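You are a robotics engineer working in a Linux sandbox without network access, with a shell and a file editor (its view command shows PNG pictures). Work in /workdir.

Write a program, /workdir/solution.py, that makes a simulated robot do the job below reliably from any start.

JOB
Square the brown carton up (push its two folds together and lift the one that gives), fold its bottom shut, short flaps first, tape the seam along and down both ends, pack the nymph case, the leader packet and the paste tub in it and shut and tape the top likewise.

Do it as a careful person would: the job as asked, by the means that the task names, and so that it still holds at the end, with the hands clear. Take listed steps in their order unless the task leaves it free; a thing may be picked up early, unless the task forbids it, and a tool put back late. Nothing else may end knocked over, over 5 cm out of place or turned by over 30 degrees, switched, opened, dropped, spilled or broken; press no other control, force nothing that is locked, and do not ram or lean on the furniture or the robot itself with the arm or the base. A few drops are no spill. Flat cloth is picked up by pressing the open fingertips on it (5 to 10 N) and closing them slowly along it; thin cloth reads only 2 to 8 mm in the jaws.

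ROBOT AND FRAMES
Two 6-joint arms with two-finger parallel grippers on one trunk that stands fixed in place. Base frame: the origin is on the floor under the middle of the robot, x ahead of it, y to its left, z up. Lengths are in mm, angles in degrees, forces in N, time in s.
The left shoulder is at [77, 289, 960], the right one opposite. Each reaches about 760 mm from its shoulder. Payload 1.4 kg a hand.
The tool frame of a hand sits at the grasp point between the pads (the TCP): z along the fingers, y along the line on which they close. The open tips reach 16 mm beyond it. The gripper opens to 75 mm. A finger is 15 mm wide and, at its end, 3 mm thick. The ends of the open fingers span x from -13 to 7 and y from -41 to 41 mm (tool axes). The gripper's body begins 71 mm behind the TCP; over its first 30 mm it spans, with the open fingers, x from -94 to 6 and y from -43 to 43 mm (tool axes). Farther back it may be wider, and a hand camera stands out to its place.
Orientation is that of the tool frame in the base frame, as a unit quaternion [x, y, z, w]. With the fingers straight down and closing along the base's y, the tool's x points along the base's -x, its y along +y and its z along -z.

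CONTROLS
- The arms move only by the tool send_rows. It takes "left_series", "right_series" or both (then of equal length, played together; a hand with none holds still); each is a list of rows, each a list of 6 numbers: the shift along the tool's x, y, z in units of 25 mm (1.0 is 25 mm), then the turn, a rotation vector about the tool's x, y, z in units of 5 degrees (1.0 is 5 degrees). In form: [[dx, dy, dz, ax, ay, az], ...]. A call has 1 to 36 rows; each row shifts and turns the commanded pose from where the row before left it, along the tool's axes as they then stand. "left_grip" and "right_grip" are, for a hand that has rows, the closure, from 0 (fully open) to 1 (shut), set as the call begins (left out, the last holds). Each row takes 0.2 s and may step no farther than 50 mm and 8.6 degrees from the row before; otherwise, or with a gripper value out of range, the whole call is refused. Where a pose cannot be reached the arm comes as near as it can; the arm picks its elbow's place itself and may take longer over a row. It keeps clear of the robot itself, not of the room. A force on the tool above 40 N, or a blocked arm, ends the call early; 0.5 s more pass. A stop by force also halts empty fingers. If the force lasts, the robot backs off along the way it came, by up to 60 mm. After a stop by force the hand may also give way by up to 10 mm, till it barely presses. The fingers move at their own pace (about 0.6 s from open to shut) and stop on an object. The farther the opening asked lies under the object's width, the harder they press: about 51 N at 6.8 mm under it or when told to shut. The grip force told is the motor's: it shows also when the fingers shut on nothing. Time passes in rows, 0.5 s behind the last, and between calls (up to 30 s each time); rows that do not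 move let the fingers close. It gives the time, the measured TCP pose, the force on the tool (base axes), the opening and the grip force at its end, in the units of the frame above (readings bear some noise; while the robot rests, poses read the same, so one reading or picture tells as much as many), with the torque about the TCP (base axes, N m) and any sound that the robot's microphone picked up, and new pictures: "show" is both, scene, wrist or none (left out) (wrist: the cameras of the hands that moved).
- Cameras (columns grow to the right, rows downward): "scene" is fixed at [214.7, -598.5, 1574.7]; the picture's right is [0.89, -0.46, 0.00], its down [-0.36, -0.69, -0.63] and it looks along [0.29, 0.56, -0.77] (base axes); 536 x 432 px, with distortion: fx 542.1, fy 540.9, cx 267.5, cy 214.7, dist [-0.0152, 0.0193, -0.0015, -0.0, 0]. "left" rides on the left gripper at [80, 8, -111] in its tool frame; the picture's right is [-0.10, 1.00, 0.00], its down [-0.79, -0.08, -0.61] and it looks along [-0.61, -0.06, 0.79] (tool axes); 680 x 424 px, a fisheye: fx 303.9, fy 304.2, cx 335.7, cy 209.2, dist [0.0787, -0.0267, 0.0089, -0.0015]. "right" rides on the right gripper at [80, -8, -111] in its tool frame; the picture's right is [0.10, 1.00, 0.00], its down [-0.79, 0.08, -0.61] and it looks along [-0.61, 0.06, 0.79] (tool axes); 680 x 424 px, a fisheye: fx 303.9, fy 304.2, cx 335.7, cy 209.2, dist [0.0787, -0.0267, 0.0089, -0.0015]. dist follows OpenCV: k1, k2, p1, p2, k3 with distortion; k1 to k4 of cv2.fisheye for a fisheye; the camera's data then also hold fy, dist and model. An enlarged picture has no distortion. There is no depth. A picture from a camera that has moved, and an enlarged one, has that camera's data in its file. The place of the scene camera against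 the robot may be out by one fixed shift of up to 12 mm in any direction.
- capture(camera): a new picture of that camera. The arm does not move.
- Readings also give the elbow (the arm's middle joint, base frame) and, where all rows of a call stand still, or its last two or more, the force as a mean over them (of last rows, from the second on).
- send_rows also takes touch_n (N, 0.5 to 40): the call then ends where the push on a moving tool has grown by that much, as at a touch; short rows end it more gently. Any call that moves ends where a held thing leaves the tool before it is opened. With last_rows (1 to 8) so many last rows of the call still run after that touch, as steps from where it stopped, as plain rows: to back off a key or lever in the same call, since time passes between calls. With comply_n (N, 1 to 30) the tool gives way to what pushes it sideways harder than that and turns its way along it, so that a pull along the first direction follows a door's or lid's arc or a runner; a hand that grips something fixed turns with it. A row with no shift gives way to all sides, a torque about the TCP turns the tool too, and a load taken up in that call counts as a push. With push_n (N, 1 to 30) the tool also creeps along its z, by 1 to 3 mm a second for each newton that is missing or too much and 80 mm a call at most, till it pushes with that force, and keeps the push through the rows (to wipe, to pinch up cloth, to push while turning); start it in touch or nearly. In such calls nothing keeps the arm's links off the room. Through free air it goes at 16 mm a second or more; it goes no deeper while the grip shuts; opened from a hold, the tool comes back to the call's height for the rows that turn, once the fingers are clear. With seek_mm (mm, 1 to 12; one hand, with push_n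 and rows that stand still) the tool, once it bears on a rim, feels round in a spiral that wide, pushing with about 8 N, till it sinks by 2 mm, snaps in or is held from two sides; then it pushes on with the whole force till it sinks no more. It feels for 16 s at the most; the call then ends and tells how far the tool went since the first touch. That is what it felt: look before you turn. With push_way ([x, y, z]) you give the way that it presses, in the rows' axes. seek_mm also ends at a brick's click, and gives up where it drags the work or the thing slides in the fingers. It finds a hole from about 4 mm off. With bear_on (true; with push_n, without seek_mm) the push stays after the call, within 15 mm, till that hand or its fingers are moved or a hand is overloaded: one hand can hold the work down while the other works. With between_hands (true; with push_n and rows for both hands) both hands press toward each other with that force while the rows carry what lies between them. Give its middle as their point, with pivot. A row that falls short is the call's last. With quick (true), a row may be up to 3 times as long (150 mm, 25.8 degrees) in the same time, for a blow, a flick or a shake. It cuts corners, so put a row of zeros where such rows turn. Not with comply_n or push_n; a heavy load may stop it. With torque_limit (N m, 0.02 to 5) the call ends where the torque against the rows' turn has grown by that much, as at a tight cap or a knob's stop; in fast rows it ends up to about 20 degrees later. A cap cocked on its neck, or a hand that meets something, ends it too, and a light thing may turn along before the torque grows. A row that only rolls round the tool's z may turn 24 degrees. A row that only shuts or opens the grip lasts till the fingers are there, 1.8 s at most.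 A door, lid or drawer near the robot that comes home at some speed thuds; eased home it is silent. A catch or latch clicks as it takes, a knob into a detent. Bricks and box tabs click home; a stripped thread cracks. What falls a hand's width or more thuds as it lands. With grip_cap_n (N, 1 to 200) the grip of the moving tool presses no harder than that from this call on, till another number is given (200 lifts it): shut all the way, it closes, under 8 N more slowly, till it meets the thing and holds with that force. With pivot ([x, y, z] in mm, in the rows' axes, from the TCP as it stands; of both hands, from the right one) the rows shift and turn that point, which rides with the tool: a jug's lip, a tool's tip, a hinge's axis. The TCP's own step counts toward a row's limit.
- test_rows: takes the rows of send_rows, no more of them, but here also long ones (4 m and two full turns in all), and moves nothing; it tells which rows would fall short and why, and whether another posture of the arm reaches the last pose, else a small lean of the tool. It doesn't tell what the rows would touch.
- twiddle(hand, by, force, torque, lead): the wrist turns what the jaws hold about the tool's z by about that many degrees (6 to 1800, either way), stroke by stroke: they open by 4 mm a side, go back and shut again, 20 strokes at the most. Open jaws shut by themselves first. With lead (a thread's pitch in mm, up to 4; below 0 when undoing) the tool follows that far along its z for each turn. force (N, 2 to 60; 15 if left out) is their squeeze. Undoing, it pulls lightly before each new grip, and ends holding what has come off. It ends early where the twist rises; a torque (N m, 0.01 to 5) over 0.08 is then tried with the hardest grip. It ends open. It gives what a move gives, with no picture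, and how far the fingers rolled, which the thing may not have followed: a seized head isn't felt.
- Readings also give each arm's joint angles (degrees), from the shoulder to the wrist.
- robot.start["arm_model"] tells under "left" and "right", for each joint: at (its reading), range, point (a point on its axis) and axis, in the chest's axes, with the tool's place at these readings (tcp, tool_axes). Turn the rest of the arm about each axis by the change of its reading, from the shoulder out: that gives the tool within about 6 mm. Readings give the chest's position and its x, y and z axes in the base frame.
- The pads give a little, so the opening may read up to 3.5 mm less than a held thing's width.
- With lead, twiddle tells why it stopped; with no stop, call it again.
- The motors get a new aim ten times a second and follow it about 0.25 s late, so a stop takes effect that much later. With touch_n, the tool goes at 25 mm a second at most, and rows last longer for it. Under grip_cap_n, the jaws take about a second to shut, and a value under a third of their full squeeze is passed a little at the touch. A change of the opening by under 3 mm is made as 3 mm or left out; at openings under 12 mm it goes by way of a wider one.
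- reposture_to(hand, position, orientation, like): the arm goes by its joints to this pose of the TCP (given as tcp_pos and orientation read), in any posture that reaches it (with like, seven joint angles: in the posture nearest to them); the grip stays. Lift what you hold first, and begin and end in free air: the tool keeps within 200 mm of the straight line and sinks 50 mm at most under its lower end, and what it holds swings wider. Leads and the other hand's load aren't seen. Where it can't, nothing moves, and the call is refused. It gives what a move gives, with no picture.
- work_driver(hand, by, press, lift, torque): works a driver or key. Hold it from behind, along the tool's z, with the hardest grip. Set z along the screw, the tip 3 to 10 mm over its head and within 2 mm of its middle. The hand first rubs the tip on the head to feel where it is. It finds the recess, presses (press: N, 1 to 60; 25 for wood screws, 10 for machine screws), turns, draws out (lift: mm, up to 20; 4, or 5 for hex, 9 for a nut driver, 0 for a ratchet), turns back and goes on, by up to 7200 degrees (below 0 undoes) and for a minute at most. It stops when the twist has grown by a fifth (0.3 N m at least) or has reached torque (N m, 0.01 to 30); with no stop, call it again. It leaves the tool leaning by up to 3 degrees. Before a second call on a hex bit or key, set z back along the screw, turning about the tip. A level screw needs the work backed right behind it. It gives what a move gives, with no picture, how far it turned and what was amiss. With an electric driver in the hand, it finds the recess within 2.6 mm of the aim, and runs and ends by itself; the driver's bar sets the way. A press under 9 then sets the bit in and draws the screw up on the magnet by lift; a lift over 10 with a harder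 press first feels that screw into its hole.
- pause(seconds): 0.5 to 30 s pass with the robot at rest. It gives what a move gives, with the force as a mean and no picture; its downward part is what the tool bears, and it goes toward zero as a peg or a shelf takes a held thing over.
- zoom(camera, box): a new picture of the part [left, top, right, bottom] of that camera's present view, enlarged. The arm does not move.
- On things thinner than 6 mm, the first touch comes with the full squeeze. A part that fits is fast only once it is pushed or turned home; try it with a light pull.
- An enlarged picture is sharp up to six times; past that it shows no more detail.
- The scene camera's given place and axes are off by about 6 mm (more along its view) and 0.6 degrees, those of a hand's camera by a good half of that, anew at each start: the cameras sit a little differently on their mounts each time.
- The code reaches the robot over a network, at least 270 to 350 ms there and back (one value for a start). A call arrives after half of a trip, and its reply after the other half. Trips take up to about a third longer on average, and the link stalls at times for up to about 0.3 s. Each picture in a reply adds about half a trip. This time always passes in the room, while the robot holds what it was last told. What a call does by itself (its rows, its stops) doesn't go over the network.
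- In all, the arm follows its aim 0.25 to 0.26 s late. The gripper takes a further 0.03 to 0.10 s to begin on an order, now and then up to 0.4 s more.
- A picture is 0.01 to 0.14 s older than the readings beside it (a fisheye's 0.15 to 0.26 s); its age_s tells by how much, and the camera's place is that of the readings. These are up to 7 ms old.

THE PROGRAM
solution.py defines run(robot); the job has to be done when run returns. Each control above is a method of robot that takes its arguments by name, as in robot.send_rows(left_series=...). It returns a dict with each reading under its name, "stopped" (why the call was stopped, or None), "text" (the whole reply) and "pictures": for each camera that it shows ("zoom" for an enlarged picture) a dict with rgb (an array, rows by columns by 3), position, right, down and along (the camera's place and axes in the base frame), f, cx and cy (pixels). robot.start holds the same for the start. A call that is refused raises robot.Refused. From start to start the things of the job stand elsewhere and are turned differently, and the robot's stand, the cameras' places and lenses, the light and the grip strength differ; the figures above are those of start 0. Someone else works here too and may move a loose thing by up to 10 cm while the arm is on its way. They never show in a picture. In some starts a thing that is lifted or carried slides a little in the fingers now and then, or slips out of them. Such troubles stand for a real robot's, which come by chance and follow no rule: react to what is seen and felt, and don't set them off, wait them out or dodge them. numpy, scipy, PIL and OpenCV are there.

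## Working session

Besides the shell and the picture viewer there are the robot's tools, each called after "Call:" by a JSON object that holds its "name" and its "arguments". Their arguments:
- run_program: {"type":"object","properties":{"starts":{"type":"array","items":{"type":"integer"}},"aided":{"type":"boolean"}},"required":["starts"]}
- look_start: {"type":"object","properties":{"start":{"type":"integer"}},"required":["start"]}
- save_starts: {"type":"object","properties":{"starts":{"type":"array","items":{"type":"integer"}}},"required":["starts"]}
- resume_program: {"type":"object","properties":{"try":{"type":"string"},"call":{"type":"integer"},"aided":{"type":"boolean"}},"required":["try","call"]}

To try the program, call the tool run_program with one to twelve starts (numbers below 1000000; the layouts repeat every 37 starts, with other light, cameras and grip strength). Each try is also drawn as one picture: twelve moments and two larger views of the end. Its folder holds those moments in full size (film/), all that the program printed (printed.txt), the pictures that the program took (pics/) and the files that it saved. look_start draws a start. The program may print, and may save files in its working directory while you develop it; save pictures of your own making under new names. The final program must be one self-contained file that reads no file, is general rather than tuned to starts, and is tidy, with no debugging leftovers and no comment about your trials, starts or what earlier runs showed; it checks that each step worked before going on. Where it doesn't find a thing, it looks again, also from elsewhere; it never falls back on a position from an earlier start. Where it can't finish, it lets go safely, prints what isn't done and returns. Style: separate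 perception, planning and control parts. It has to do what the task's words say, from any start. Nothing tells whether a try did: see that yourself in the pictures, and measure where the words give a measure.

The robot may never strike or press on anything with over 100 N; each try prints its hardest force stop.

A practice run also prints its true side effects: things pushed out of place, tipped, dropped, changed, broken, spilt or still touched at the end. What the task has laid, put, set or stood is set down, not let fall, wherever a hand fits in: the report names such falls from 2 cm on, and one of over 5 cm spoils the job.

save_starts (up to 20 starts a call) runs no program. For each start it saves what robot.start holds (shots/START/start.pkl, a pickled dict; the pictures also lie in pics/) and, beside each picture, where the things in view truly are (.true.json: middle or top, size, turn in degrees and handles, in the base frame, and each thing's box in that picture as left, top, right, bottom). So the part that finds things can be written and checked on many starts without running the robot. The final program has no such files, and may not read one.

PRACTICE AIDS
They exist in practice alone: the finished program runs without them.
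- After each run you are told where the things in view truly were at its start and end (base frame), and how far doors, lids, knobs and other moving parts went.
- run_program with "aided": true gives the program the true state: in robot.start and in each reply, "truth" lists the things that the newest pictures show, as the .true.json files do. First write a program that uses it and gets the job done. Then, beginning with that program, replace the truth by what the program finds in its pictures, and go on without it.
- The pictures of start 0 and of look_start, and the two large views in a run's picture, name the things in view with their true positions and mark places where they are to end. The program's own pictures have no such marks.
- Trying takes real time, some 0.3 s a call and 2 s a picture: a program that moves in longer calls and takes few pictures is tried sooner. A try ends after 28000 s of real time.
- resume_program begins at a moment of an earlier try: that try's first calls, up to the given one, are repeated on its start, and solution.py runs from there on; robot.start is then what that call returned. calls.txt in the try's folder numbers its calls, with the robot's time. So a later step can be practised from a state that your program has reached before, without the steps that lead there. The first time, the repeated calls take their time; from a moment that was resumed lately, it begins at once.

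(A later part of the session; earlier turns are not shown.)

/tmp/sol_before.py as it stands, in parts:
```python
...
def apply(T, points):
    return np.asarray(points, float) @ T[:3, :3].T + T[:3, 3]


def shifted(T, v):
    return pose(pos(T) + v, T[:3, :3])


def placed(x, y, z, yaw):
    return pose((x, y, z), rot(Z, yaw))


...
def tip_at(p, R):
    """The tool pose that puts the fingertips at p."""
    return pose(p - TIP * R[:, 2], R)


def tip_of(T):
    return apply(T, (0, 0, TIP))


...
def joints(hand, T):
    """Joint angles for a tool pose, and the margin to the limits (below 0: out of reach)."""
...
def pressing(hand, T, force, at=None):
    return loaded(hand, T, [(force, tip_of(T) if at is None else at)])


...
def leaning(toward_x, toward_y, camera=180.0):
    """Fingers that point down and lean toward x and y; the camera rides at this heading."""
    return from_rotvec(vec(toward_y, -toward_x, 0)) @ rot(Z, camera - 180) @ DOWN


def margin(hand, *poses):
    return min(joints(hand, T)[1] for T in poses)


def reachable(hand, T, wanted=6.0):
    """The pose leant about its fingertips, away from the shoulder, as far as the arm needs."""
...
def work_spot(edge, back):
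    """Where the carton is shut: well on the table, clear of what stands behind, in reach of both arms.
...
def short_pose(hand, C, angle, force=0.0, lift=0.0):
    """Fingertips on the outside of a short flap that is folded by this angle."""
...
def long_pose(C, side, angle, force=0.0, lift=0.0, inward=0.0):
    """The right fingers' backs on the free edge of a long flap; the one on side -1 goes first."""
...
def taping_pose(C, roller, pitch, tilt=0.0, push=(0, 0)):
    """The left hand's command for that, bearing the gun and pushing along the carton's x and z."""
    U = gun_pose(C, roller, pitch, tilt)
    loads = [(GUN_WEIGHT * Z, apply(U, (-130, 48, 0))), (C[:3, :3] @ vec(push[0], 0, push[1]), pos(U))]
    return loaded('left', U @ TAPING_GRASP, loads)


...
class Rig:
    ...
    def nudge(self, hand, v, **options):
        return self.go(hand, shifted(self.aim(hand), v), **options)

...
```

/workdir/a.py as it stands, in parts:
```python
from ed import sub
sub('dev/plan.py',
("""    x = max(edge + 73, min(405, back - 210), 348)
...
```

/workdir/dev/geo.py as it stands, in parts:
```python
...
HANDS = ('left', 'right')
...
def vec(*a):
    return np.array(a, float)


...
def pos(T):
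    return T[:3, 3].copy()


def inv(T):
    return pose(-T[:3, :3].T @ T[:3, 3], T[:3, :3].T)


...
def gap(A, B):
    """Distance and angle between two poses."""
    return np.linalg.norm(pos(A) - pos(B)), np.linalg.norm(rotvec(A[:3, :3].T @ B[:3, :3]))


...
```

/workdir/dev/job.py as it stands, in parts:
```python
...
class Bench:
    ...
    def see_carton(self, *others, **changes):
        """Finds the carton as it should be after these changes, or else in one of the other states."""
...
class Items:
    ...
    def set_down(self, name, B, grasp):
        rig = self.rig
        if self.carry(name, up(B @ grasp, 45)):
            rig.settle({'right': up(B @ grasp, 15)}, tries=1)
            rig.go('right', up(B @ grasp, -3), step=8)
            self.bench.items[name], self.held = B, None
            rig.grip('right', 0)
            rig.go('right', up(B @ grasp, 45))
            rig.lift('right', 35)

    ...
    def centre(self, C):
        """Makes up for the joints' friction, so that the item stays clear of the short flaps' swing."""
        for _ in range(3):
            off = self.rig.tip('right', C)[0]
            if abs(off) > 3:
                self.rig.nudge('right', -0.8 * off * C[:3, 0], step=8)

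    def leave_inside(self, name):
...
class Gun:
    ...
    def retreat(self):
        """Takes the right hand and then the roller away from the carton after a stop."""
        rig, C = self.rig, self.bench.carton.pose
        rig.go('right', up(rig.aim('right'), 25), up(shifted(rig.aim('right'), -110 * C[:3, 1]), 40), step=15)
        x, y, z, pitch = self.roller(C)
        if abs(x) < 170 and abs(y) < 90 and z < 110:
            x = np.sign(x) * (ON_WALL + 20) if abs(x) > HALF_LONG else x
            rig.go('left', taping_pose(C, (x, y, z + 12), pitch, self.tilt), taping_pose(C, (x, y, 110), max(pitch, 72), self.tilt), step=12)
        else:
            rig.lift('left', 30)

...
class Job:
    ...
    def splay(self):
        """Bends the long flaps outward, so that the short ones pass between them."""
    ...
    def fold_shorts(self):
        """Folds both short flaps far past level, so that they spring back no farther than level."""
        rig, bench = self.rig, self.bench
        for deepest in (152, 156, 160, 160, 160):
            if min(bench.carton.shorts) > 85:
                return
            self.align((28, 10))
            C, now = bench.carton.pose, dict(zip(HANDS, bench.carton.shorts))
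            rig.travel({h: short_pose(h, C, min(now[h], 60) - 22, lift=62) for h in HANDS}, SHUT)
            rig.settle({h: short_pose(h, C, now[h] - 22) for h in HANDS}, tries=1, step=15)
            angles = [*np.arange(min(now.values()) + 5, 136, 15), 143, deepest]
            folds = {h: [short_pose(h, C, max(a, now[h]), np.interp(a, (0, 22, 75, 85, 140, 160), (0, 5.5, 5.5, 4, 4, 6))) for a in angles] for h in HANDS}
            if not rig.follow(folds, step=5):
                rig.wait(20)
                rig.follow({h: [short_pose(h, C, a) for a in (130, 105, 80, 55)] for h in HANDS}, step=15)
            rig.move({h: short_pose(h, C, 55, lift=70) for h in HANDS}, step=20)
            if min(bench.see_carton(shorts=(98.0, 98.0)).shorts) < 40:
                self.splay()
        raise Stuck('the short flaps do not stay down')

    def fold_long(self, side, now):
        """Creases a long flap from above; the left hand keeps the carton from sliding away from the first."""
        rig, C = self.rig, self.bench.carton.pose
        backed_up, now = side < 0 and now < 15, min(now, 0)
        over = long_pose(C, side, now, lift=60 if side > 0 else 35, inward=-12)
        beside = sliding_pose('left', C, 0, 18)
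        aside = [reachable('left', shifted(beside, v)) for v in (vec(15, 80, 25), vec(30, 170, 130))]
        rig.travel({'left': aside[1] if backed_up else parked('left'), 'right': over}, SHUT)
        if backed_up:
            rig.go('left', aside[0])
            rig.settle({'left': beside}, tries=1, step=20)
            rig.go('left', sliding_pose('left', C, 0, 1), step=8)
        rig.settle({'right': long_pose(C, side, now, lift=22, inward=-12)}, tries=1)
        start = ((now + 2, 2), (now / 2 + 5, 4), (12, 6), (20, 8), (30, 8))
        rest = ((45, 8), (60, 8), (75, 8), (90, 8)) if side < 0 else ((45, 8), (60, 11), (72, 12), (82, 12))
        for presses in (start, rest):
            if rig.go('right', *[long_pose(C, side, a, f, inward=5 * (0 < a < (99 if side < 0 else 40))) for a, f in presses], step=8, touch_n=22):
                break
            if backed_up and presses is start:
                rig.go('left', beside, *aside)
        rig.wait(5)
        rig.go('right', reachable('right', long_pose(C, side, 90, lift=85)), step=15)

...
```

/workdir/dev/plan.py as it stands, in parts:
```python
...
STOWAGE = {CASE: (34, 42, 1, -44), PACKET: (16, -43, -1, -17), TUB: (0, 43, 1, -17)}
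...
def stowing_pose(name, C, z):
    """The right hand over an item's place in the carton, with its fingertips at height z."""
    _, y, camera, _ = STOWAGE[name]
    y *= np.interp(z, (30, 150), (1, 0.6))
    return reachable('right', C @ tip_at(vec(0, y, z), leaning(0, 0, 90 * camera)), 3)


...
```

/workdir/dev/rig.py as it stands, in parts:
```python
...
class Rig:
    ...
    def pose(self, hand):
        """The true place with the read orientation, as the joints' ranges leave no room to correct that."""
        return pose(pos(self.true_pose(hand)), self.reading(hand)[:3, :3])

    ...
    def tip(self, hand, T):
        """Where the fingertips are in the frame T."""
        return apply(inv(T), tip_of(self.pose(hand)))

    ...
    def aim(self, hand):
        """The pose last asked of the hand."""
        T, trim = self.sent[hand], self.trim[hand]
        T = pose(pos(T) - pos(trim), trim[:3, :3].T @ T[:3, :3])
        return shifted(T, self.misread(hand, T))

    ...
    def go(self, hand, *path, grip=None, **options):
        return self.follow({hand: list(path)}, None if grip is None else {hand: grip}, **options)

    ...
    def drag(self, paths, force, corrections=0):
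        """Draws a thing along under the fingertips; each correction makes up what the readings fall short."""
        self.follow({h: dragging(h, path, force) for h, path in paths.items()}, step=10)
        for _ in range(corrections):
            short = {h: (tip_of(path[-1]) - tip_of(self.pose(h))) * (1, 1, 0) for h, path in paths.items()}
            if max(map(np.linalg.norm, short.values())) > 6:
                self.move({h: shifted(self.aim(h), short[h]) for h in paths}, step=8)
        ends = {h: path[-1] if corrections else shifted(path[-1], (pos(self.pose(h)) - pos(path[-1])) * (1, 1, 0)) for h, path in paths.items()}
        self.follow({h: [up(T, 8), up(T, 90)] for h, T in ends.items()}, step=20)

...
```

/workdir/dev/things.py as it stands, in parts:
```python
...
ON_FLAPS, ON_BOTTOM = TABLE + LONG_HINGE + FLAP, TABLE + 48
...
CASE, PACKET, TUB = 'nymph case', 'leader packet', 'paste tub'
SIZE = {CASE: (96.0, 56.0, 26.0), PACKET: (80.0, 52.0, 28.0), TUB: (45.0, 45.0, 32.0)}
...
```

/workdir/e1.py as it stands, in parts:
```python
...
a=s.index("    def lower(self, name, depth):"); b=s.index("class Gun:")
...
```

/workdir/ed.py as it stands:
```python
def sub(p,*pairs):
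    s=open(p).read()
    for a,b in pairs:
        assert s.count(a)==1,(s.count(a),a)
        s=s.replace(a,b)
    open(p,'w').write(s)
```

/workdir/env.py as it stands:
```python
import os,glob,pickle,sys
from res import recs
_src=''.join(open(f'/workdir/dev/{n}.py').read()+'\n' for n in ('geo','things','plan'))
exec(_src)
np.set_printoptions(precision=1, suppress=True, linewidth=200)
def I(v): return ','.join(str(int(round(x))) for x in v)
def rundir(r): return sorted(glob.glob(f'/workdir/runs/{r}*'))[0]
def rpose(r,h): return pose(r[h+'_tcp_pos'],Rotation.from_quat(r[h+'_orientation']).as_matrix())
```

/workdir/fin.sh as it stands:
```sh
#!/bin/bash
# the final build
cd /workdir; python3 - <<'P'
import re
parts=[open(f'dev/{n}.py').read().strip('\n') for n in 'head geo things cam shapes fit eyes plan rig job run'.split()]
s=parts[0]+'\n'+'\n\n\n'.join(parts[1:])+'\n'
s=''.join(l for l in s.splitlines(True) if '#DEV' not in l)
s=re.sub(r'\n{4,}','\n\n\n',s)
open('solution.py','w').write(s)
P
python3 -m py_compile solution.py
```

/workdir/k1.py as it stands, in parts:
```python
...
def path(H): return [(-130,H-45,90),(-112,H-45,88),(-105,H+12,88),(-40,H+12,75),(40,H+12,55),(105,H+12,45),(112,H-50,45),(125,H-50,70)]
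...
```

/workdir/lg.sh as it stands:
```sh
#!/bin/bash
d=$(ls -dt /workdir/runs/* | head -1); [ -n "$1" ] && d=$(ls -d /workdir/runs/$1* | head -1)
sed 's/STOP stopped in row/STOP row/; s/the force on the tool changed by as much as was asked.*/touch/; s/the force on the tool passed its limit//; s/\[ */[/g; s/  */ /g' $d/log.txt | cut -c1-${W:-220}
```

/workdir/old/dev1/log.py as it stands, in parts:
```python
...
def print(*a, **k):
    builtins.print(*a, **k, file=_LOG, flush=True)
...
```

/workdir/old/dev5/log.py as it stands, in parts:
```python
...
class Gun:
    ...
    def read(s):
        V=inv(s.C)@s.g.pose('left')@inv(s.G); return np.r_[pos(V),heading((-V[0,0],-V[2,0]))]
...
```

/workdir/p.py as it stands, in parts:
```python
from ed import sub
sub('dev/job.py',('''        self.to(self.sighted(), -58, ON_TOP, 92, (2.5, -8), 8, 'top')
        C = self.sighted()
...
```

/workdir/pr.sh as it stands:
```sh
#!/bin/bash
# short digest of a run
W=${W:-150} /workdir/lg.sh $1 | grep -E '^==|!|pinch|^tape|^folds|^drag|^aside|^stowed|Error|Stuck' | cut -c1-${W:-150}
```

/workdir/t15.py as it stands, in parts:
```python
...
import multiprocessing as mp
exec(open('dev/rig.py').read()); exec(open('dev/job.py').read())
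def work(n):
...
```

```bash
cd /workdir && cat > sm.py <<'E'
from env import *
for edge,back in ((250,600),(295,635),(345,690)):
    x,y,yaw=work_spot(edge,back); C=placed(x,y,ON_BOTTOM,yaw); print(edge,round(x),round(y),round(yaw))
    for name in (CASE,PACKET,TUB):
        _,yy,cam,foot=STOWAGE[name]; row=[]
        for z in (150,110,66,30,foot+SIZE[name][2]-16):
            T=C@tip_at(vec(0,yy*np.interp(z,(30,150),(1,.6)),z),leaning(0,0,90*cam))
            s=f'm{margin("right",T):.0f}:'
            for w in (3,12,18):
                P=reachable('right',T,w); s+=f' {gap(T,P)[1]:.0f}'
            q=joints('right',P)[0]
            row.append(s+f' ({margin("right",P):.0f})')
        print('  ',name[:5],' | '.join(row))
T=C@tip_at(vec(0,-43,0),leaning(0,0,-90)); T=reachable('right',T,12)
P=pressing('right',T,C[:3,0]); print(apply(inv(C),tip_of(P))-apply(inv(C),tip_of(T)),gap(P,T),margin('right',P)-margin('right',T))
E
python3 sm.py
```

```text
250 390 42 35
   nymph m-2: 3 6 9 (19) | m9: 0 3 6 (18) | m17: 0 0 21 (18) | m17: 0 0 21 (17) | m17: 0 0 21 (17)
   leade m-6: 3 9 12 (22) | m7: 0 3 6 (20) | m18: 0 0 3 (24) | m25: 0 0 0 (25) | m31: 0 0 0 (31)
   paste m-2: 3 6 9 (19) | m9: 0 3 6 (18) | m17: 0 0 21 (18) | m17: 0 0 21 (17) | m17: 0 0 21 (17)
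295 405 37 33
   nymph m-6: 3 9 12 (19) | m7: 0 3 6 (18) | m16: 0 0 21 (18) | m17: 0 0 21 (17) | m17: 0 0 21 (17)
   leade m-14: 6 9 12 (21) | m5: 0 3 6 (19) | m16: 0 0 3 (22) | m23: 0 0 0 (23) | m29: 0 0 0 (29)
   paste m-6: 3 9 12 (19) | m7: 0 3 6 (18) | m16: 0 0 21 (18) | m17: 0 0 21 (17) | m17: 0 0 21 (17)
345 445 23 28
   nymph m-13: 6 9 12 (19) | m-4: 3 6 9 (18) | m10: 0 3 21 (18) | m17: 0 0 21 (17) | m17: 0 0 21 (17)
   leade m-19: 9 12 15 (24) | m-9: 3 6 9 (20) | m9: 0 3 6 (24) | m17: 0 0 3 (24) | m23: 0 0 0 (23)
   paste m-13: 6 9 12 (19) | m-4: 3 6 9 (18) | m10: 0 3 21 (18) | m17: 0 0 21 (17) | m17: 0 0 21 (17)
[5.7 0.5 0.6] (np.float64(5.432795338319996), np.float64(1.2743042113615954)) 1.1064867211684373
```

```bash
cd /workdir && python3 - <<'E'
from ed import sub
sub('dev/plan.py',("leaning(0, 0, 90 * camera)), 3)","leaning(0, 0, 90 * camera)), 12)"))
sub('dev/job.py',
("""        for _ in range(3):
            off = self.rig.tip('right', C)[0]
            if abs(off) > 3:
                self.rig.nudge('right', -0.8 * off * C[:3, 0], step=8)
""","""        rig = self.rig
        for _ in range(3):
            off = rig.tip('right', C)[0]
            if abs(off) > 3:
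                rig.go('right', pressing('right', rig.aim('right'), -off / 6 * C[:3, 0]), step=8)
"""))
E
./b.sh - 0 9; ./b.sh 100_start221 6 9; ./b.sh - 0 9; W=200 ./lg.sh 100_start186 | awk '/== 4/{f=1} /== 5/{f=0} f' | grep -E "fit_carton|fold_long|fold_shorts" | cut -c1-170; cat b.sh
```

```text
100_start221 ['365', '850.2', 's', 'pause']
 > fit_carton v21 419,36,846 yaw31 sh3 S44,1 L1,-3 err -1,-3 -0 f1,2,1,2,0 [1164 0.98 0.95]
 > fit_carton v23 433,39,846 yaw31 sh4 S44,38 L0,-4 err 2,-5 -0 f0,2,0,1,-1 [1118 0.95 0.95]
#348 fold_shorts l 511,94,1007 d2,0,0 r1,-1,-1 F-3,1,-2 w0 m18 r 349,-18,1009 d-2,-1,1 r0,1,-2 F-3,-1,-2 w0 m17 
#350 fold_shorts l 516,91,949 d6,-2,3 r-1,-2,-1 F-1,0,1 w0 m14 r 347,-18,946 d-4,-1,0 r0,1,0 F2,2,1 w0 m32 
#351 fold_shorts l 512,93,945 d2,-1,0 r0,-1,-1 F-5,2,-2 w0 m11 r 351,-15,946 d0,2,0 r0,0,0 F0,0,1 w0 m32 
#358 fold_shorts l 494,87,866 d-16,-3,-2 r-1,4,0 F-7,0,2 w0 m39 r 373,-1,867 d20,17,1 r4,-5,1 F0,0,1 w0 m20 
#382 fold_shorts l 494,82,933 d2,0,-1 r1,-1,1 F-4,1,-1 w0 m20 r 379,2,933 d5,5,-1 r1,-1,1 F4,2,1 w0 m32 
#384 fold_shorts l 494,84,999 d4,1,-4 r1,0,1 F1,0,0 w0 m14 r 381,5,1007 d8,8,3 r2,-2,1 F-2,-1,-1 w0 m16 
 > fit_carton v25 430,35,846 yaw28 sh3 S101,85 L-1,-4 err 3,-5 -1 f0,2,4,0,0 [1111 0.94 0.95]
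#394 fold_long l 398,293,1003 d-3,3,-3 r2,0,-1 F0,0,0 w0 m10 r 475,-71,996 d-3,4,0 r2,0,0 F0,0,2 w0 m33 
#395 fold_long l 378,201,901 d-7,1,0 r0,2,-1 F0,0,0 w0 m47 
#397 fold_long l 364,120,874 d-6,0,-2 r0,1,-1 F2,0,-1 w0 m52 
#398 fold_long l 371,119,875 d1,0,-2 r0,0,0 F2,1,-1 w0 m52 
#400 fold_long l 379,105,876 d1,0,-1 r0,0,0 F-2,1,1 w0 m54 
#401 fold_long r 475,-73,980 d-3,3,-2 r1,0,0 F1,1,1 w0 m36 
#402 fold_long r 479,-74,982 d1,2,0 r1,0,0 F-1,-2,-1 w0 m36 
#406 fold_long r 455,-29,956 d18,-7,17 r-2,-6,0 F0,-5,9 w0 m35 
#409 fold_long l 413,295,1002 d13,6,-4 r1,-2,2 F-2,-1,0 w0 m11 
#412 fold_long r 462,-33,907 d7,4,9 r1,-2,1 F-1,-3,7 w0 m24 
#420 fold_long r 470,-36,999 d6,5,1 r1,-1,1 F-2,-3,-1 w0 m7 
 > fit_carton v27 436,21,846 yaw28 sh-1 S102,87 L0,49 err 3,-6 -0 f1,4,2,2,1 [1003 0.87 0.93]
 > fit_carton v29 410,29,846 yaw29 sh-3 S103,89 L0,49 err 2,-7 -0 f0,4,5,2,1 [990 0.85 0.92]
#456 fold_long l 289,379,1032 d9,-1,-3 r0,-1,0 F2,0,0 w0 m10 r 369,136,1021 d-2,-3,-2 r-1,-1,1 F-2,-2,-1 w0 m27 
#457 fold_long r 371,136,977 d0,-3,-8 r-1,1,0 F2,3,0 w0 m27 
#458 fold_long r 374,140,985 d2,2,1 r0,-1,0 F3,2,1 w0 m27 
#463 fold_long r 399,91,958 d8,19,23 r6,-3,0 F-1,3,9 w0 m31 
#466 fold_long r 411,67,912 d15,15,29 r6,-5,0 F2,1,10 w0 m27 
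#474 fold_long r 417,72,996 d8,2,3 r1,-2,-1 F1,1,-2 w0 m26 
 > fit_carton v31 406,27,846 yaw30 sh-0 S101,87 L42,49 err 2,-6 0 f0,3,0,0,1 [908 0.87 0.90]
 > fit_carton v34 414,15,846 yaw29 sh-0 S114,96 L86,78 err 5,-5 -1 f0,0,0,1,0 [1377 0.97 0.93]
 > fit_carton v36 405,30,846 yaw29 sh1 S113,93 L50,50 err 4,-6 -1 f0,15,6,2,2 !BAD [924 0.87 0.89]
 > fit_carton v38 408,30,846 yaw31 sh-0 S105,89 L49,49 err 3,-6 -0 f0,7,3,2,1 [957 0.88 0.90]
 > fit_carton v41 417,16,846 yaw30 sh0 S98,98 L90,90 err 5,-7 -1 f0,0,0,1,11 [871 0.91 0.92]
 > fit_carton v57 413,18,846 yaw37 sh1 S98,98 L90,90 err 4,-5 0 f0,0,0,0,0 [759 0.90 0.88]
#!/bin/bash
cd /workdir; python3 res.py "$@" && ./mk.sh geo things log cam shapes fit eyes spy plan rig job $EXP resume main
```

```bash
cd /workdir && python3 - <<'E'
from ed import sub
sub('dev/job.py',
("""        for deepest in (152, 156, 160, 160, 160):
            if min(bench.carton.shorts) > 85:
                return
""","""        for deepest, least in ((153, 88), (157, 86), (160, 84), (160, 82), (160, 80)):
"""),
("""            if min(bench.see_carton(shorts=(98.0, 98.0)).shorts) < 40:
                self.splay()
""","""            rest = min(bench.see_carton(shorts=(96.0, 96.0)).shorts)
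            if rest > least:
                return
            if rest < 40:
                self.splay()
"""),
("""            folds = {h: [short_pose(h, C, max(a, now[h]), np.interp(a, (0, 22, 75, 85, 140, 160), (0, 5.5, 5.5, 4, 4, 6))) for a in angles] for h in HANDS}
""","""            forces = np.interp(angles, (0, 22, 75, 85, 140, 160), (0, 5.5, 5.5, 4, 4, 6))
            folds = {h: [short_pose(h, C, max(a, now[h]), f) for a, f in zip(angles, forces)] for h in HANDS}
"""),
("""            if rig.go('right', *[long_pose(C, side, a, f, inward=5 * (0 < a < (99 if side < 0 else 40))) for a, f in presses], step=8, touch_n=22):
""","""            path = [long_pose(C, side, a, f, inward=5 * (0 < a < (99 if side < 0 else 40))) for a, f in presses]
            if rig.go('right', *path, step=8, touch_n=22):
"""),
("""            rig.go('left', taping_pose(C, (x, y, z + 12), pitch, self.tilt), taping_pose(C, (x, y, 110), max(pitch, 72), self.tilt), step=12)
""","""            way = ((z + 12, pitch), (110, max(pitch, 72)))
            rig.go('left', *[taping_pose(C, (x, y, height), a, self.tilt) for height, a in way], step=12)
"""))
sub('dev/rig.py',
("""        ends = {h: path[-1] if corrections else shifted(path[-1], (pos(self.pose(h)) - pos(path[-1])) * (1, 1, 0)) for h, path in paths.items()}
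""","""        ends = {h: path[-1] for h, path in paths.items()}
        if not corrections:
            ends = {h: shifted(T, (pos(self.pose(h)) - pos(T)) * (1, 1, 0)) for h, T in ends.items()}
"""))
E
grep -n "start_shorts\|fold_shorts" dev/job.py; ./b.sh 100_start221 6 9
```

```text
697:    def start_shorts(self):
718:    def fold_shorts(self):
821:        self.fold_shorts()
834:        self.start_shorts()
100_start221 ['365', '850.2', 's', 'pause']
```

Call:
{"name": "resume_program", "arguments": {"try": "100_start221", "call": 365, "aided": true}}

```text
start 221: the program ran to its end; ended at 1406 s after 266 calls; force stops 0; side effects: none; picture: runs/101_start221/film.png
truly, at the start (base frame, mm): brown carton middle [480.0, 253.0, 732.0], turned -85.0 degrees; nymph case middle [711.0, -206.0, 743.0], turned -44.0 degrees; brown carton inside top [440.0, 249.0, 803.0], turned -85.0 degrees; leader packet middle [480.0, -164.0, 744.0], turned 118.0 degrees; paste tub middle [412.0, -42.0, 746.0], turned -14.0 degrees; spool nut middle [560.0, -505.0, 775.0], turned -90.0 degrees; reel spool middle [560.0, -505.0, 759.0], turned -130.0 degrees; brown carton left bottom flap middle [400.0, 276.0, 738.0], turned to 0.0 degrees (shut 90.0, open 0.0); brown carton front bottom flap middle [399.0, 246.0, 732.0], turned to 0.0 degrees (shut 90.0, open 0.0); reel frame middle [566.0, -505.0, 754.0], turned -90.0 degrees; brown carton back bottom flap middle [410.0, 106.0, 741.0], turned to 0.0 degrees (shut 90.0, open 0.0); brown carton left wall middle [477.0, 283.0, 738.0], turned to 2.0 degrees (shut 90.0, open 0.0); brown carton right bottom flap middle [417.0, 77.0, 734.0], turned to -0.0 degrees (shut 90.0, open 0.0); scrap tray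 middle [560.0, -305.0, 741.0], turned -87.0 degrees; brown carton back wall middle [491.0, 113.0, 741.0], turned to 178.0 degrees (shut 90.0, open 0.0); brown carton right wall middle [494.0, 83.0, 734.0], turned to 2.0 degrees (shut 90.0, open 0.0)
truly, at the end (base frame, mm): brown carton middle [409.0, 80.0, 777.0], turned 32.0 degrees; brown carton inside top [447.0, 19.0, 738.0], turned 32.0 degrees; reel spool middle [560.0, -505.0, 759.0], turned -130.0 degrees; scrap tray middle [560.0, -305.0, 741.0], turned -87.0 degrees; brown carton front top flap middle [428.0, 50.0, 823.0], turned to 90.4 degrees (shut 90.0, open 0.0); reel frame middle [566.0, -505.0, 754.0], turned -90.0 degrees; red tape gun middle [576.0, 495.0, 759.0], turned 2.0 degrees; brown carton left wall middle [363.0, -33.0, 777.0], turned to 87.2 degrees (shut 90.0, open 0.0); brown carton left top flap middle [392.0, -13.0, 816.0], turned to 94.8 degrees (shut 90.0, open 0.0)
truly, parts that move: brown carton left bottom flap turns from 90 (shut) to 0 (open) degrees: 0 at the start, 0 to 150.4 on the way, 89.7 at the end; brown carton front bottom flap turns from 90 (shut) to 0 (open) degrees: 0 at the start, -5.4 to 90.4 on the way, 90 at the end; brown carton back bottom flap turns from 90 (shut) to 0 (open) degrees: 0 at the start, -19.2 to 90 on the way, 90 at the end; brown carton left wall turns from 90 (shut) to 0 (open) degrees: 2 at the start, 2 to 135 on the way, 87.2 at the end; brown carton right bottom flap turns from 90 (shut) to 0 (open) degrees: -0 at the start, -0 to 147 on the way, 89.7 at the end; brown carton back wall turns from 90 (shut) to 0 (open) degrees: 178 at the start, 45 to 178 on the way, 92.8 at the end; brown carton right wall turns from 90 (shut) to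 0 (open) degrees: 2 at the start, 2 to 135 on the way, 87.2 at the end; brown carton left top flap turns from 90 (shut) to 0 (open) degrees: 0 at the start, 0 to 156.7 on the way, 94.8 at the end
```

```bash
cd /workdir && W=230 ./lg.sh 101_start221 | awk '/== 6/{f=1} /== 7/{f=0} f' | grep -E "lower|centre|stowed|!" | cut -c1-150; OMP_NUM_THREADS=1 python3 st.py | tail -1; ./pr.sh 101_start221 | tail -5
```

```text
#890 pick r 396,-344,798 d3,0,-3 r0,0,0 F0,0,-1 w39 m45 !STOP row 3 (right hand): the held thing left the tool; the commanded pose is now the measured
#913 carry r 453,-212,816 d3,-1,-2 r-1,-1,0 F0,1,0 w28 m34 !STOP row 7 (right hand): the held thing left the tool; the commanded pose is now the measu
stowed nymph case -110,-213,58 False
#952 lower r 434,45,942 d1,-1,-1 r0,0,0 F-1,-1,0 w55 m17 
#957 lower r 428,62,862 d2,1,2 r0,0,-1 F0,0,2 w55 m15 
#958 lower r 426,62,859 d0,1,-1 r0,0,0 F2,1,0 w55 m15 
#963 lower r 421,69,773 d-3,3,3 r1,0,0 F-1,-1,4 w55 m16 
#964 lower r 420,71,773 d-5,5,3 r2,1,0 F-1,-2,3 w55 m16 touch 
stowed nymph case -1,50,-21 True
#1010 lower r 458,2,943 d1,0,-1 r0,0,0 F-3,-3,-2 w51 m13 
#1015 lower r 467,-10,861 d2,-2,1 r0,-1,1 F-4,-2,-1 w51 m12 
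#1016 lower r 468,-7,860 d2,1,0 r0,-1,1 F-4,-4,0 w51 m12 
#1018 lower r 466,-7,858 d1,1,-2 r0,0,0 F2,2,0 w51 m12 
#1021 lower r 467,-11,800 d-1,1,1 r0,1,-1 F-1,-1,0 w51 m17 
#1023 lower r 468,-11,794 d0,2,1 r0,0,0 F-4,-2,-1 w50 m18 touch 
stowed leader packet 1,-42,0 True
#1067 lower r 434,43,941 d1,-1,-3 r-1,0,0 F1,2,0 w44 m18 
#1072 lower r 427,63,861 d1,1,1 r1,0,0 F-4,-3,0 w44 m15 
#1076 lower r 424,67,802 d0,0,-1 r0,0,0 F2,3,0 w44 m16 
#1077 lower r 426,69,799 d2,2,-1 r1,0,0 F-4,-4,0 w44 m16 touch 
stowed paste tub 3,44,5 True
101_start221 nymp -3,9,-29 -1 -> -2,9,-29 | lead 1,-28,-2 -1 -> 5,-28,-2 | past 2,38,-1  -> 5,38,0 {'lt': 95, 'rt': 91, 'lb': 90, 'rb': 90}
== 7 shut and tape the top
tape [True True True]
tape seen [100. 100. 100.] ['86,103', '55,104', '70,97']
== 8 gun back
== done
```

```bash
cd /workdir && ./fin.sh && python3 - <<'E'
import ast,re,collections
s=open('solution.py').read(); t=ast.parse(s)
loads=collections.Counter()
for n in ast.walk(t):
    if isinstance(n,ast.Name) and isinstance(n.ctx,ast.Load): loads[n.id]+=1
    if isinstance(n,ast.Attribute) and isinstance(n.ctx,ast.Load): loads[n.attr]+=1
for n in ast.walk(t):
    if isinstance(n,(ast.FunctionDef,ast.ClassDef)) and not loads[n.name] and not n.name.startswith('__'): print('unused def',n.name)
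    if isinstance(n,ast.Attribute) and isinstance(n.ctx,ast.Store) and not loads[n.attr]: print('unused attr',n.attr,n.lineno)
    if isinstance(n,ast.alias) and not loads[n.asname or n.name]: print('unused import',n.name)
for n in t.body:
    if isinstance(n,ast.Assign):
        for m in ast.walk(n):
            if isinstance(m,ast.Name) and isinstance(m.ctx,ast.Store) and not loads[m.id]: print('unused const',m.id)
import builtins
defined={m.id for m in ast.walk(t) if isinstance(m,ast.Name) and isinstance(m.ctx,ast.Store)}|{m.name for m in ast.walk(t) if isinstance(m,(ast.FunctionDef,ast.ClassDef,ast.ExceptHandler))}|{m.arg for m in ast.walk(t) if isinstance(m,ast.arg)}|{m.asname or m.name for m in ast.walk(t) if isinstance(m,ast.alias)}|set(dir(builtins))
print('undefined',{m.id for m in ast.walk(t) if isinstance(m,ast.Name)}-defined)
for f in ast.walk(t):
    if isinstance(f,ast.FunctionDef):
        L={m.id for m in ast.walk(f) if isinstance(m,ast.Name) and isinstance(m.ctx,ast.Load)}
        S={m.id for m in ast.walk(f) if isinstance(m,ast.Name) and isinstance(m.ctx,ast.Store)}|{a.arg for a in f.args.args}
        u=[x for x in S-L if x not in('_','self')]
        if u: print('unused local',f.name,u)
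for i,l in enumerate(s.splitlines(),1):
    if len(l)>135: print(i,len(l))
print(re.findall(r'.*(?:truth|open\(|print\().*',s))
E
sed -n 620,690p solution.py; sed -n 110,290p dev/plan.py
```

```text
unused def run
undefined set()
unused local keep_visible ['near']
['    return shifted(F, -X * share * max(0.0, footprint(F, FLAT_SIZE)[:, 0].max() + 12 - back))', "    outline, inward = footprint(A, SIZE[name]), heading(shoulder('right') - pos(A))", '                free = min(room(footprint(B, SIZE[name])), 30)', 'def footprint(T, size):', '    def gun_footprint(self):', '        others = [footprint(A, SIZE[n]) for n, A in self.items.items() if n not in beside]', '            others.append(footprint(self.flat, FLAT_SIZE))', '            others.append(footprint(self.carton.pose, (220, 160)))', '        return footprint(self.bench.items[name], SIZE[name])', '        y = min(self.bench.gun_footprint()[:, 1].min() - FOLD - 130, 70)', '        swept = [footprint(blend(F, goal, t), FLAT_SIZE) for t in np.linspace(0.3, 1, 8)]', '        fingers = footprint(goal @ pose((0, -FOLD - 25, 0)), (90, 60))', '        self.items.clear(np.vstack(swept + [fingers, footprint(self.place(TABLE), (310, 240))]))', "            print(f'Could not {name}: {trouble}')", "    print('Not done: ' + ', '.join(undone) + '.' if undone else 'The carton is packed, shut and taped at both ends.')"]
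            aims.append((pixels + shift, normals, np.full(len(outline), 0.5)))
        self.solve(outlines, aims, 3)
        return self

    def solve(self, outlines, aims, rounds=1):
        """Moves the outlines' points toward their aims: (pixels, normals, weights) for each picture."""
        n = len(self.params)
        prior = block_diag(np.diag(self.spread ** -2), np.linalg.inv(self.scatter))
        for _ in range(rounds):
            moved = [self.shape(self.params + 0.1 * d)[0] for d in np.vstack([np.zeros(n), np.eye(n)])]
            H, g = prior.copy(), prior @ np.r_[self.guess - self.params, self.expected - self.errors.ravel()]
            for k, (outline, (pixels, normals, weights)) in enumerate(zip(outlines, aims)):
                points = np.array([outline.points(faces) for faces in moved])
                images = np.vstack([outline.view.project(points, self.camera(k)),
                                    [outline.view.project(points[0], self.camera(k, 0.1 * d)) for d in np.eye(6)]])
                misses = ((pixels - images) * normals).sum(2)
                J, used = (misses[0] - misses[1:]) / 0.1, np.r_[:n, n + 6 * k:n + 6 * k + 6]
                H[np.ix_(used, used)] += J * weights @ J.T
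                g[used] += J * weights @ misses[0]
            self.covariance = np.linalg.inv(H)
            change = self.covariance @ g
            self.params, self.errors = self.params + change[:n], self.errors + change[n:].reshape(-1, 6)

    def refine(self, reaches=(9, 6, 4, 3), spacing=6):
        """Draws the outlines to the edges that lie near them."""
        for reach in reaches:
            faces, outlines, aims = self.shape(self.params)[0], self.outlines(spacing), []
            offsets = np.arange(-reach, reach + 1)
            for k, outline in enumerate(outlines):
                pixels, normals = outline.image(faces, self.camera(k))
                if not len(outline):
                    aims.append((pixels, normals, np.zeros(0)))
                    continue
                odds = np.exp(7 * (outline.evidence(pixels, normals, reach) - 0.45) - 1.5 * (offsets / reach) ** 2)
                mean = odds @ offsets / odds.sum(1)
                scatter = odds @ offsets ** 2 / odds.sum(1) - mean ** 2
                weights = odds.sum(1) / (odds.sum(1) + 1.5 * reach) / (3 + scatter) / (1 + (2 * mean / reach) ** 2)
                aims.append((pixels + mean[:, None] * normals, normals, weights * spacing / 12))
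            self.solve(outlines, aims, 2)
        support = self.support(spacing)
        self.score, self.share = support.sum() * spacing, (support > 0).sum() / (len(support) + 5)
        return self

    def support(self, spacing, reach=2):
        faces = self.shape(self.params)[0]
        return np.concatenate([o.support(faces, self.camera(k), reach) for k, o in enumerate(self.outlines(spacing))])

    def covered(self, k, tint):
        """How well a view's pixels within the shape fit a tint; shadow and glare tell nothing."""
        view = self.views[k]
        hit, _ = first_hits(np.zeros(3), view.mesh_rays, apply(inv(self.camera(k)), self.shape(self.params)[0]))
        column, row = view.mesh[hit >= 0].T
        return np.minimum(view.tints[tint, row, column] + 0.5 * view.tints[[DARK, GLARE]][:, row, column].max(0), 0.6) - 0.5

    def scan(self, index, values, tint):
        """Sets one parameter to the value that leaves the fewest edges missing; returns how far it moved."""
        before, scores = self.params[index], []
        for value in values:
            self.params[index] = value
            edges = np.clip(10 * self.support(6, 3) - 0.5, -2, 0.7).sum()
            inside = sum(self.covered(k, tint).sum() for k in range(len(self.views)))
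            scores.append(edges + 2 * inside - min(abs(value - self.guess[index]) / 5, 8))
        self.params[index] = self.guess[index] = values[np.argmax(scores)]
        return abs(self.params[index] - before)

    def fix(self, index, values):
        self.params[index] = self.guess[index] = values
        self.spread[index] = 0.01
        return self

    def doubt(self):

def lying_tube(F):
    """The carton's frame once it is squared up where it lay flat."""
    return F @ pose((0, 35, HALF_SHORT + 2), np.column_stack([Y, -Z, -X]))


def upper_flap_grasp(bend):
    """The right hand's pinch on the lying tube's upper flap, which is bent up by so much."""
    hinge = pose((0, -68, LONG_HINGE))
    grasp = pose((-12, -68, 84), frame(vec(1, 0, -1), vec(-1, 0, -1)))
    return hinge @ pose(R=rot(X, bend)) @ inv(hinge) @ grasp


FLAP_ENTRY = pose((-22, -70, 115), upper_flap_grasp(42)[:3, :3])


# the flaps

def splay_pose(hand, C, y, z):
    """Fingertips inside a long flap."""
    R = rot(Y, -10 if hand == 'left' else -20) @ rot(X, -25 * SIDE[hand]) @ DOWN
    return reachable(hand, C @ tip_at(vec(-40, SIDE[hand] * y, z), R))


def short_pose(hand, C, angle, force=0.0, lift=0.0):
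    """Fingertips on the outside of a short flap that is folded by this angle."""
    lean = np.interp(angle, (80, 125, 160), (-10, -5, -4 if hand == 'left' else 4))
    R = rot(Z, 180 * (hand == 'right')) @ leaning(lean, np.interp(angle, (80, 130), (-25, -22)), 90)
    out = SIDE[hand] * X
    along, normal = Z * cos(angle) - out * sin(angle), out * cos(angle) + Z * sin(angle)
    tip = out * HALF_LONG + Z * (SHORT_HINGE + lift) + 43 * along + 8.5 * normal
    T = reachable(hand, C @ tip_at(tip, R), 8)
    return pressing(hand, T, -force * C[:3, :3] @ normal)


def ramp(C, side, slope, y, z, x, roll):
    """The right fingers' sloping backs laid across the carton, with their tips on this side."""
    back = unit(vec(0, -side, math.tan(math.radians(slope))))
    R = rot(back, roll) @ frame(back, Z) @ frame(vec(-cos(39), 0, -sin(39)), -Z).T
    return C @ pose(vec(x, side * y, z) - R @ vec(-10, 0, TIP), R)


def stretch(C):
    """How far the right arm has to reach for the carton, from 0 to 1."""
    return float(np.clip((C[0, 3] - 400) / 60, 0, 1))


def starting_pose(carton, end, angle, force=0.0, lift=0.0, inward=0.0):
    """The left fingers' backs on the free edge of the short flap at this end."""
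    E = carton.pose @ placed(end * HALF_LONG, 0, 0, -90 * end - 0.15 * carton.shear) @ pose((0, -HALF_LONG, 0))
    y = HALF_LONG - FLAP * sin(angle) + BOARD * cos(angle)
    z = SHORT_HINGE + FLAP * cos(angle) + BOARD * sin(angle)
    slope = float(np.interp(angle, (-20, 0, 25, 70), (42, 28, 28, 8)))
    T = ramp(E, 1, slope, y + 24 - inward, z + lift - 24 * math.tan(math.radians(slope)), 0, 15 * end)
    slant = float(np.interp(angle, (25, 55), (15, 0)))
    return pressing('left', T, -force * E[:3, :3] @ vec(0, sin(slant), cos(slant)), apply(E, (0, y, z)))


def long_pose(C, side, angle, force=0.0, lift=0.0, inward=0.0):
    """The right fingers' backs on the free edge of a long flap; the one on side -1 goes first."""
    y = HALF_SHORT - FLAP * sin(angle) + BOARD * cos(angle)
    z = LONG_HINGE + FLAP * cos(angle) + BOARD * sin(angle)
    if side < 0:
        x, level, least, roll = 0, (50, 88), np.interp(angle, (30, 75), (60, 85)), np.interp(angle, (30, 70), (-35, -22))
    else:
        x, level, least, roll = 30, (20, 50), 38, 35 + 8 * stretch(C)
    slope = float(np.interp(angle, (-25, 0, *level), (48, 30, 28, 2 + 2 * side)))
    reach = max(least, y + 24)
    T = ramp(C, side, slope, reach - inward, z + lift - (reach - y) * math.tan(math.radians(slope)), x, roll)
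    slant = float(np.interp(angle, (25, 55), (18, 0)))
    push = -force * C[:3, :3] @ vec(0, side * sin(slant), cos(slant))
    return pressing('right', T, push, apply(C, (x, side * y, z)))


def hold_pose(C, z, reach, force=0.0):
    """The right fingers across the far half of the seam, on both long flaps."""
    turned = C @ placed(50, 0, 0, stretch(C) * np.interp(reach, (-90, 18), (-14, 0)))
    T = ramp(turned, 1, 7, reach, z, 0, 20 + stretch(C) * np.interp(z, (67, 110), (0, 10)))
    return pressing('right', T, -force * Z, apply(C, (50, 0, SHUT_FACE)))


def steady_pose(C, lift=0.0, force=0.0):
    """The right fingertips on the taped seam, so near its middle that a push on the far end does not turn the carton."""
    T = ramp(C, 1, 16, -16, SHUT_FACE + lift, -20, 10)
    return pressing('right', T, -force * Z)


# moving the carton and turning it over

def sliding_pose(hand, C, force=0.0, clear=0.0, lift=0.0):
    """Fingertips on a long wall of the standing carton."""
    tip = vec(-15, SIDE[hand] * (74.5 + clear), 18 + lift)
    T = reachable(hand, C @ tip_at(tip, rot(Y, 10 if hand == 'left' else -30) @ rot(X, -38 * SIDE[hand]) @ DOWN))
    return pressing(hand, T, -SIDE[hand] * force * C[:3, 1])


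def clamp_pose(hand, C, end, angle, force=0.0, clear=0.0):
    """Fingertips on a long wall while the carton is tipped over its far edge, which ends at end."""
    edge = blend(C @ pose((103, 0, TABLE - ON_FLAPS)), end, min(1, angle / 60))
    lift = np.interp(angle, (0, 30, 50, 65, 72, 90), (0, 0, 15, 15, 0, -6))
    tip = Z * lift + rot(Y, angle) @ vec(-186, SIDE[hand] * (74.5 + clear), 136)
    pitch = 0.8 * (np.clip(angle, 30, 70) - 50) - (5 if hand == 'left' else 25)
    T = reachable(hand, edge @ tip_at(tip, rot(Y, pitch) @ rot(X, -38 * SIDE[hand]) @ DOWN))
    return pressing(hand, T, -SIDE[hand] * force * edge[:3, 1])


def righting(lying, C, t):
    """The carton's pose on its way from lying on an end wall to standing at C."""
    tilt, yaw = 90 * (1 - t), heading(lying[:3, 1]) - 90
    p = pos(lying) + t * (pos(C) - pos(lying))
    p[2] = TABLE + 103.5 * sin(tilt) + 50 * cos(tilt) + 22
    return pose(p, rot(Z, yaw + t * (heading(C[:3, 0]) - yaw)) @ rot(Y, -tilt))


def swung(lying, deg):
    """The lying carton turned about the edge of its left flap."""
    edge = pose(apply(lying, (0, 72, 94)))
    return edge @ pose(R=rot(Z, deg)) @ inv(edge) @ lying


def side_flap_grasp(lying, C):
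    """The left hand's pinch on the side flap of the lying carton, as steep as the arm's reach allows."""
    def grasp(lean):
        return pose((20 + max(0, 18 - lean), 72, 94), rot(Y, lean) @ DOWN)

    def ease(lean):
        ends = lying @ backed(grasp(lean), 48), righting(lying, C, 1) @ backed(grasp(lean), 35)
        return min(margin('left', *ends), 8) + 0.1 * lean

    return grasp(max(range(-12, 31, 3), key=ease))


# the tape gun

CARRY_GRASP = pose((-200, 33.5, -3), leaning(10, 0))
TAPING_GRASP = pose((-195, 33.5, -3), leaning(5, 0) @ rot(Z, 180))


def gun_ready(edge, back, home):
    """How the gun must lie, near its own place, for the left hand to take it with the camera toward the roller."""
    inward = max(0.0, 375 - apply(home, GUN_MIDDLE)[1])
    x = min(max(445, edge + 155) + 0.4 * inward, back - 105)
    return placed(x, 420 - inward, GUN_LEVEL, -62 - 0.12 * inward) @ pose(-GUN_MIDDLE)


def gun_way(back, A, B):
    """The lying gun's poses from A to B, just over the table and short of what stands behind."""
    def at(t):
        U = blend(A @ pose(GUN_MIDDLE), B @ pose(GUN_MIDDLE), t) @ pose(-GUN_MIDDLE)
        over = max(0.0, apply(U, GUN_OUTLINE)[:, 0].max() + 22 - back)
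        return shifted(U, vec(-over * min(1, 5 * t, 5 - 5 * t), 0, 12))

    return [at(t) for t in np.linspace(0, 1, 11)]


def gun_move(back, A, B):
    """A grasp and the way along which it brings the gun from A to B, or as far as the wrist turns."""
    for share in (1, 0.75, 0.5, 0.3):
        way = gun_way(back, A, blend(A @ pose(GUN_MIDDLE), B @ pose(GUN_MIDDLE), share) @ pose(-GUN_MIDDLE))
        for grasp in (CARRY_GRASP, TAPING_GRASP):
            if margin('left', *[U @ grasp for U in way], up(A @ grasp, 50), up(way[-1] @ grasp, 40)) > 3:
                return grasp, way
    return None, None


def gun_pose(C, roller, pitch, tilt):
    """The gun with its roller at this point of the carton, its handle raised by pitch ahead of it and tilted sideways."""
    back, side = vec(-cos(pitch), 0, -sin(pitch)), vec(-sin(pitch), 0, cos(pitch))
    return C @ pose(roller, rot(X, tilt) @ np.column_stack([back, side, np.cross(back, side)]))


def taping_pose(C, roller, pitch, tilt=0.0, push=(0, 0)):
    """The left hand's command for that, bearing the gun and pushing along the carton's x and z."""
    U = gun_pose(C, roller, pitch, tilt)
    loads = [(GUN_WEIGHT * Z, apply(U, (-130, 48, 0))), (C[:3, :3] @ vec(push[0], 0, push[1]), pos(U))]
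    return loaded('left', U @ TAPING_GRASP, loads)


# the contents

# name: (grasp point off the middle, y of the fingers in the carton, side of the camera, z of the foot)
```

```bash
cd /workdir && sed -n 290,480p dev/plan.py; tail -42 solution.py
```

```text
# name: (grasp point off the middle, y of the fingers in the carton, side of the camera, z of the foot)
STOWAGE = {CASE: (34, 42, 1, -44), PACKET: (16, -43, -1, -17), TUB: (0, 43, 1, -17)}
GRIP_DEPTH = 16.0
GRASP_REACH = 470.0


def item_grasps(name, offset):
    """Upright grasps across an item, in its frame."""
    tip = vec(-offset, 0, SIZE[name][2] / 2 - GRIP_DEPTH)
    return [pose(R=rot(Z, a)) @ tip_at(tip, DOWN) for a in range(0, 360, 15 if name == TUB else 180)]


def item_grasp(name, A, offset):
    """The grasp that suits the right arm best, or None if the item is out of its reach."""
    def ease(T):
        return min(margin('right', T, up(T, 60)), 25) - 0.02 * abs(joints('right', T)[0][5])

    best = max((A @ T for T in item_grasps(name, offset)), key=ease)
    return best if margin('right', best, up(best, 60)) > 3 else None


def drag_pose(name, A, way, lift=0.0):
    """The right fingertips on top of an item, behind its middle so that it does not tip as it is drawn this way."""
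    tip = pos(A) - 6 * unit(way) + Z * (SIZE[name][2] / 2 + lift)
    return reachable('right', tip_at(tip, rot(Z, heading(tip - shoulder('right'))) @ leaning(30, 0)), 4)


def drag_way(name, A, room):
    """The shift that brings a far item within the arm's grasp along the roomiest way."""
    outline, inward = footprint(A, SIZE[name]), heading(shoulder('right') - pos(A))
    options = []
    for turn in range(-75, 76, 15):
        crowding = 0.0
        for length in range(40, 300, 20):
            v = rot(Z, inward + turn) @ X * length
            crowding += 0.2 * max(0.0, 15 - room(outline + v[:2])) ** 2
            radius = np.linalg.norm((pos(A) + v - shoulder('right'))[:2])
            far = radius > GRASP_REACH
            options.append((-crowding - 0.2 * length - 0.3 * abs(turn) - far * (100 + radius / 2), tuple(v)))
            if not far:
                break
    return vec(*max(options)[1])


def free_place(name, A, grasp, room):
    """The best place to set a held item down, filling up from the far right, and the room round it."""
    best = -np.inf, A, 0.0
    for radius in range(250, 460, 20):
        for azimuth in range(-39, 24, 3):
            p = shoulder('right') + rot(Z, azimuth) @ X * radius
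            for turn in (0, -45, 45):
                B = placed(p[0], p[1], A[2, 3], azimuth + turn + heading(A[:3, 0]) - heading((A @ grasp)[:3, 0]) + 180)
                free = min(room(footprint(B, SIZE[name])), 30)
                score = free - 0.08 * azimuth - 0.02 * abs(turn) - 0.01 * abs(radius - 360)
                if score > best[0] and margin('right', B @ grasp, up(B @ grasp, 80)) > 10:
                    best = score, B, free
    return best[1:]


def stowing_pose(name, C, z):
    """The right hand over an item's place in the carton, with its fingertips at height z."""
    _, y, camera, _ = STOWAGE[name]
    y *= np.interp(z, (30, 150), (1, 0.6))
    return reachable('right', C @ tip_at(vec(0, y, z), leaning(0, 0, 90 * camera)), 12)


def footprint(T, size):
    """Points that cover a thing's outline on the table."""
    grid = [np.linspace(-s / 2, s / 2, int(s / 20) + 2) for s in size[:2]]
    return apply(T, [(x, y, 0) for x in grid[0] for y in grid[1]])[:, :2]


def distance(a, b):
    return float(np.sqrt(((a[:, None] - b[None]) ** 2).sum(2).min()))


    def withdraw(self):
        """Sets down what is held, lets go and parks both hands."""
        rig = self.rig
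        for hand, put_down in (('right', self.items.put_down), ('left', self.gun.put_down)):
            with contextlib.suppress(Stuck):
                put_down()
            rig.grip(hand, 0.1)
            rig.lift(hand, np.clip(TABLE + 260 - rig.aim(hand)[2, 3], 0, 150))
            with contextlib.suppress(Stuck):
                rig.travel({hand: parked(hand)})

    def steps(self):
        return [('make room for the carton', self.make_room),
                ('square the carton up', self.square),
                ('stand it bottom up', self.stand_up),
                ('lay the tape gun ready', self.gun.lay_ready),
                ('shut and tape the bottom', self.close_bottom),
                ('turn the carton over', self.turn_over),
                ('pack the items', self.pack),
                ('shut and tape the top', self.close_end)]


def attempt(steps):
    """Does the steps in their order; returns the names of those that are not done."""
    for k, (name, step) in enumerate(steps):
        try:
            step()
        except Exception as trouble:
            print(f'Could not {name}: {trouble}')
            return [name for name, _ in steps[k:]]
    return []


def run(robot):
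    job = Job(robot)
    undone = attempt(job.steps())
    if undone:
        attempt([('let go', job.withdraw)])
    undone += attempt([('put the tape gun back', job.return_gun)])
    undone += attempt([('take the hands away', job.withdraw)])
    print('Not done: ' + ', '.join(undone) + '.' if undone else 'The carton is packed, shut and taped at both ends.')
```

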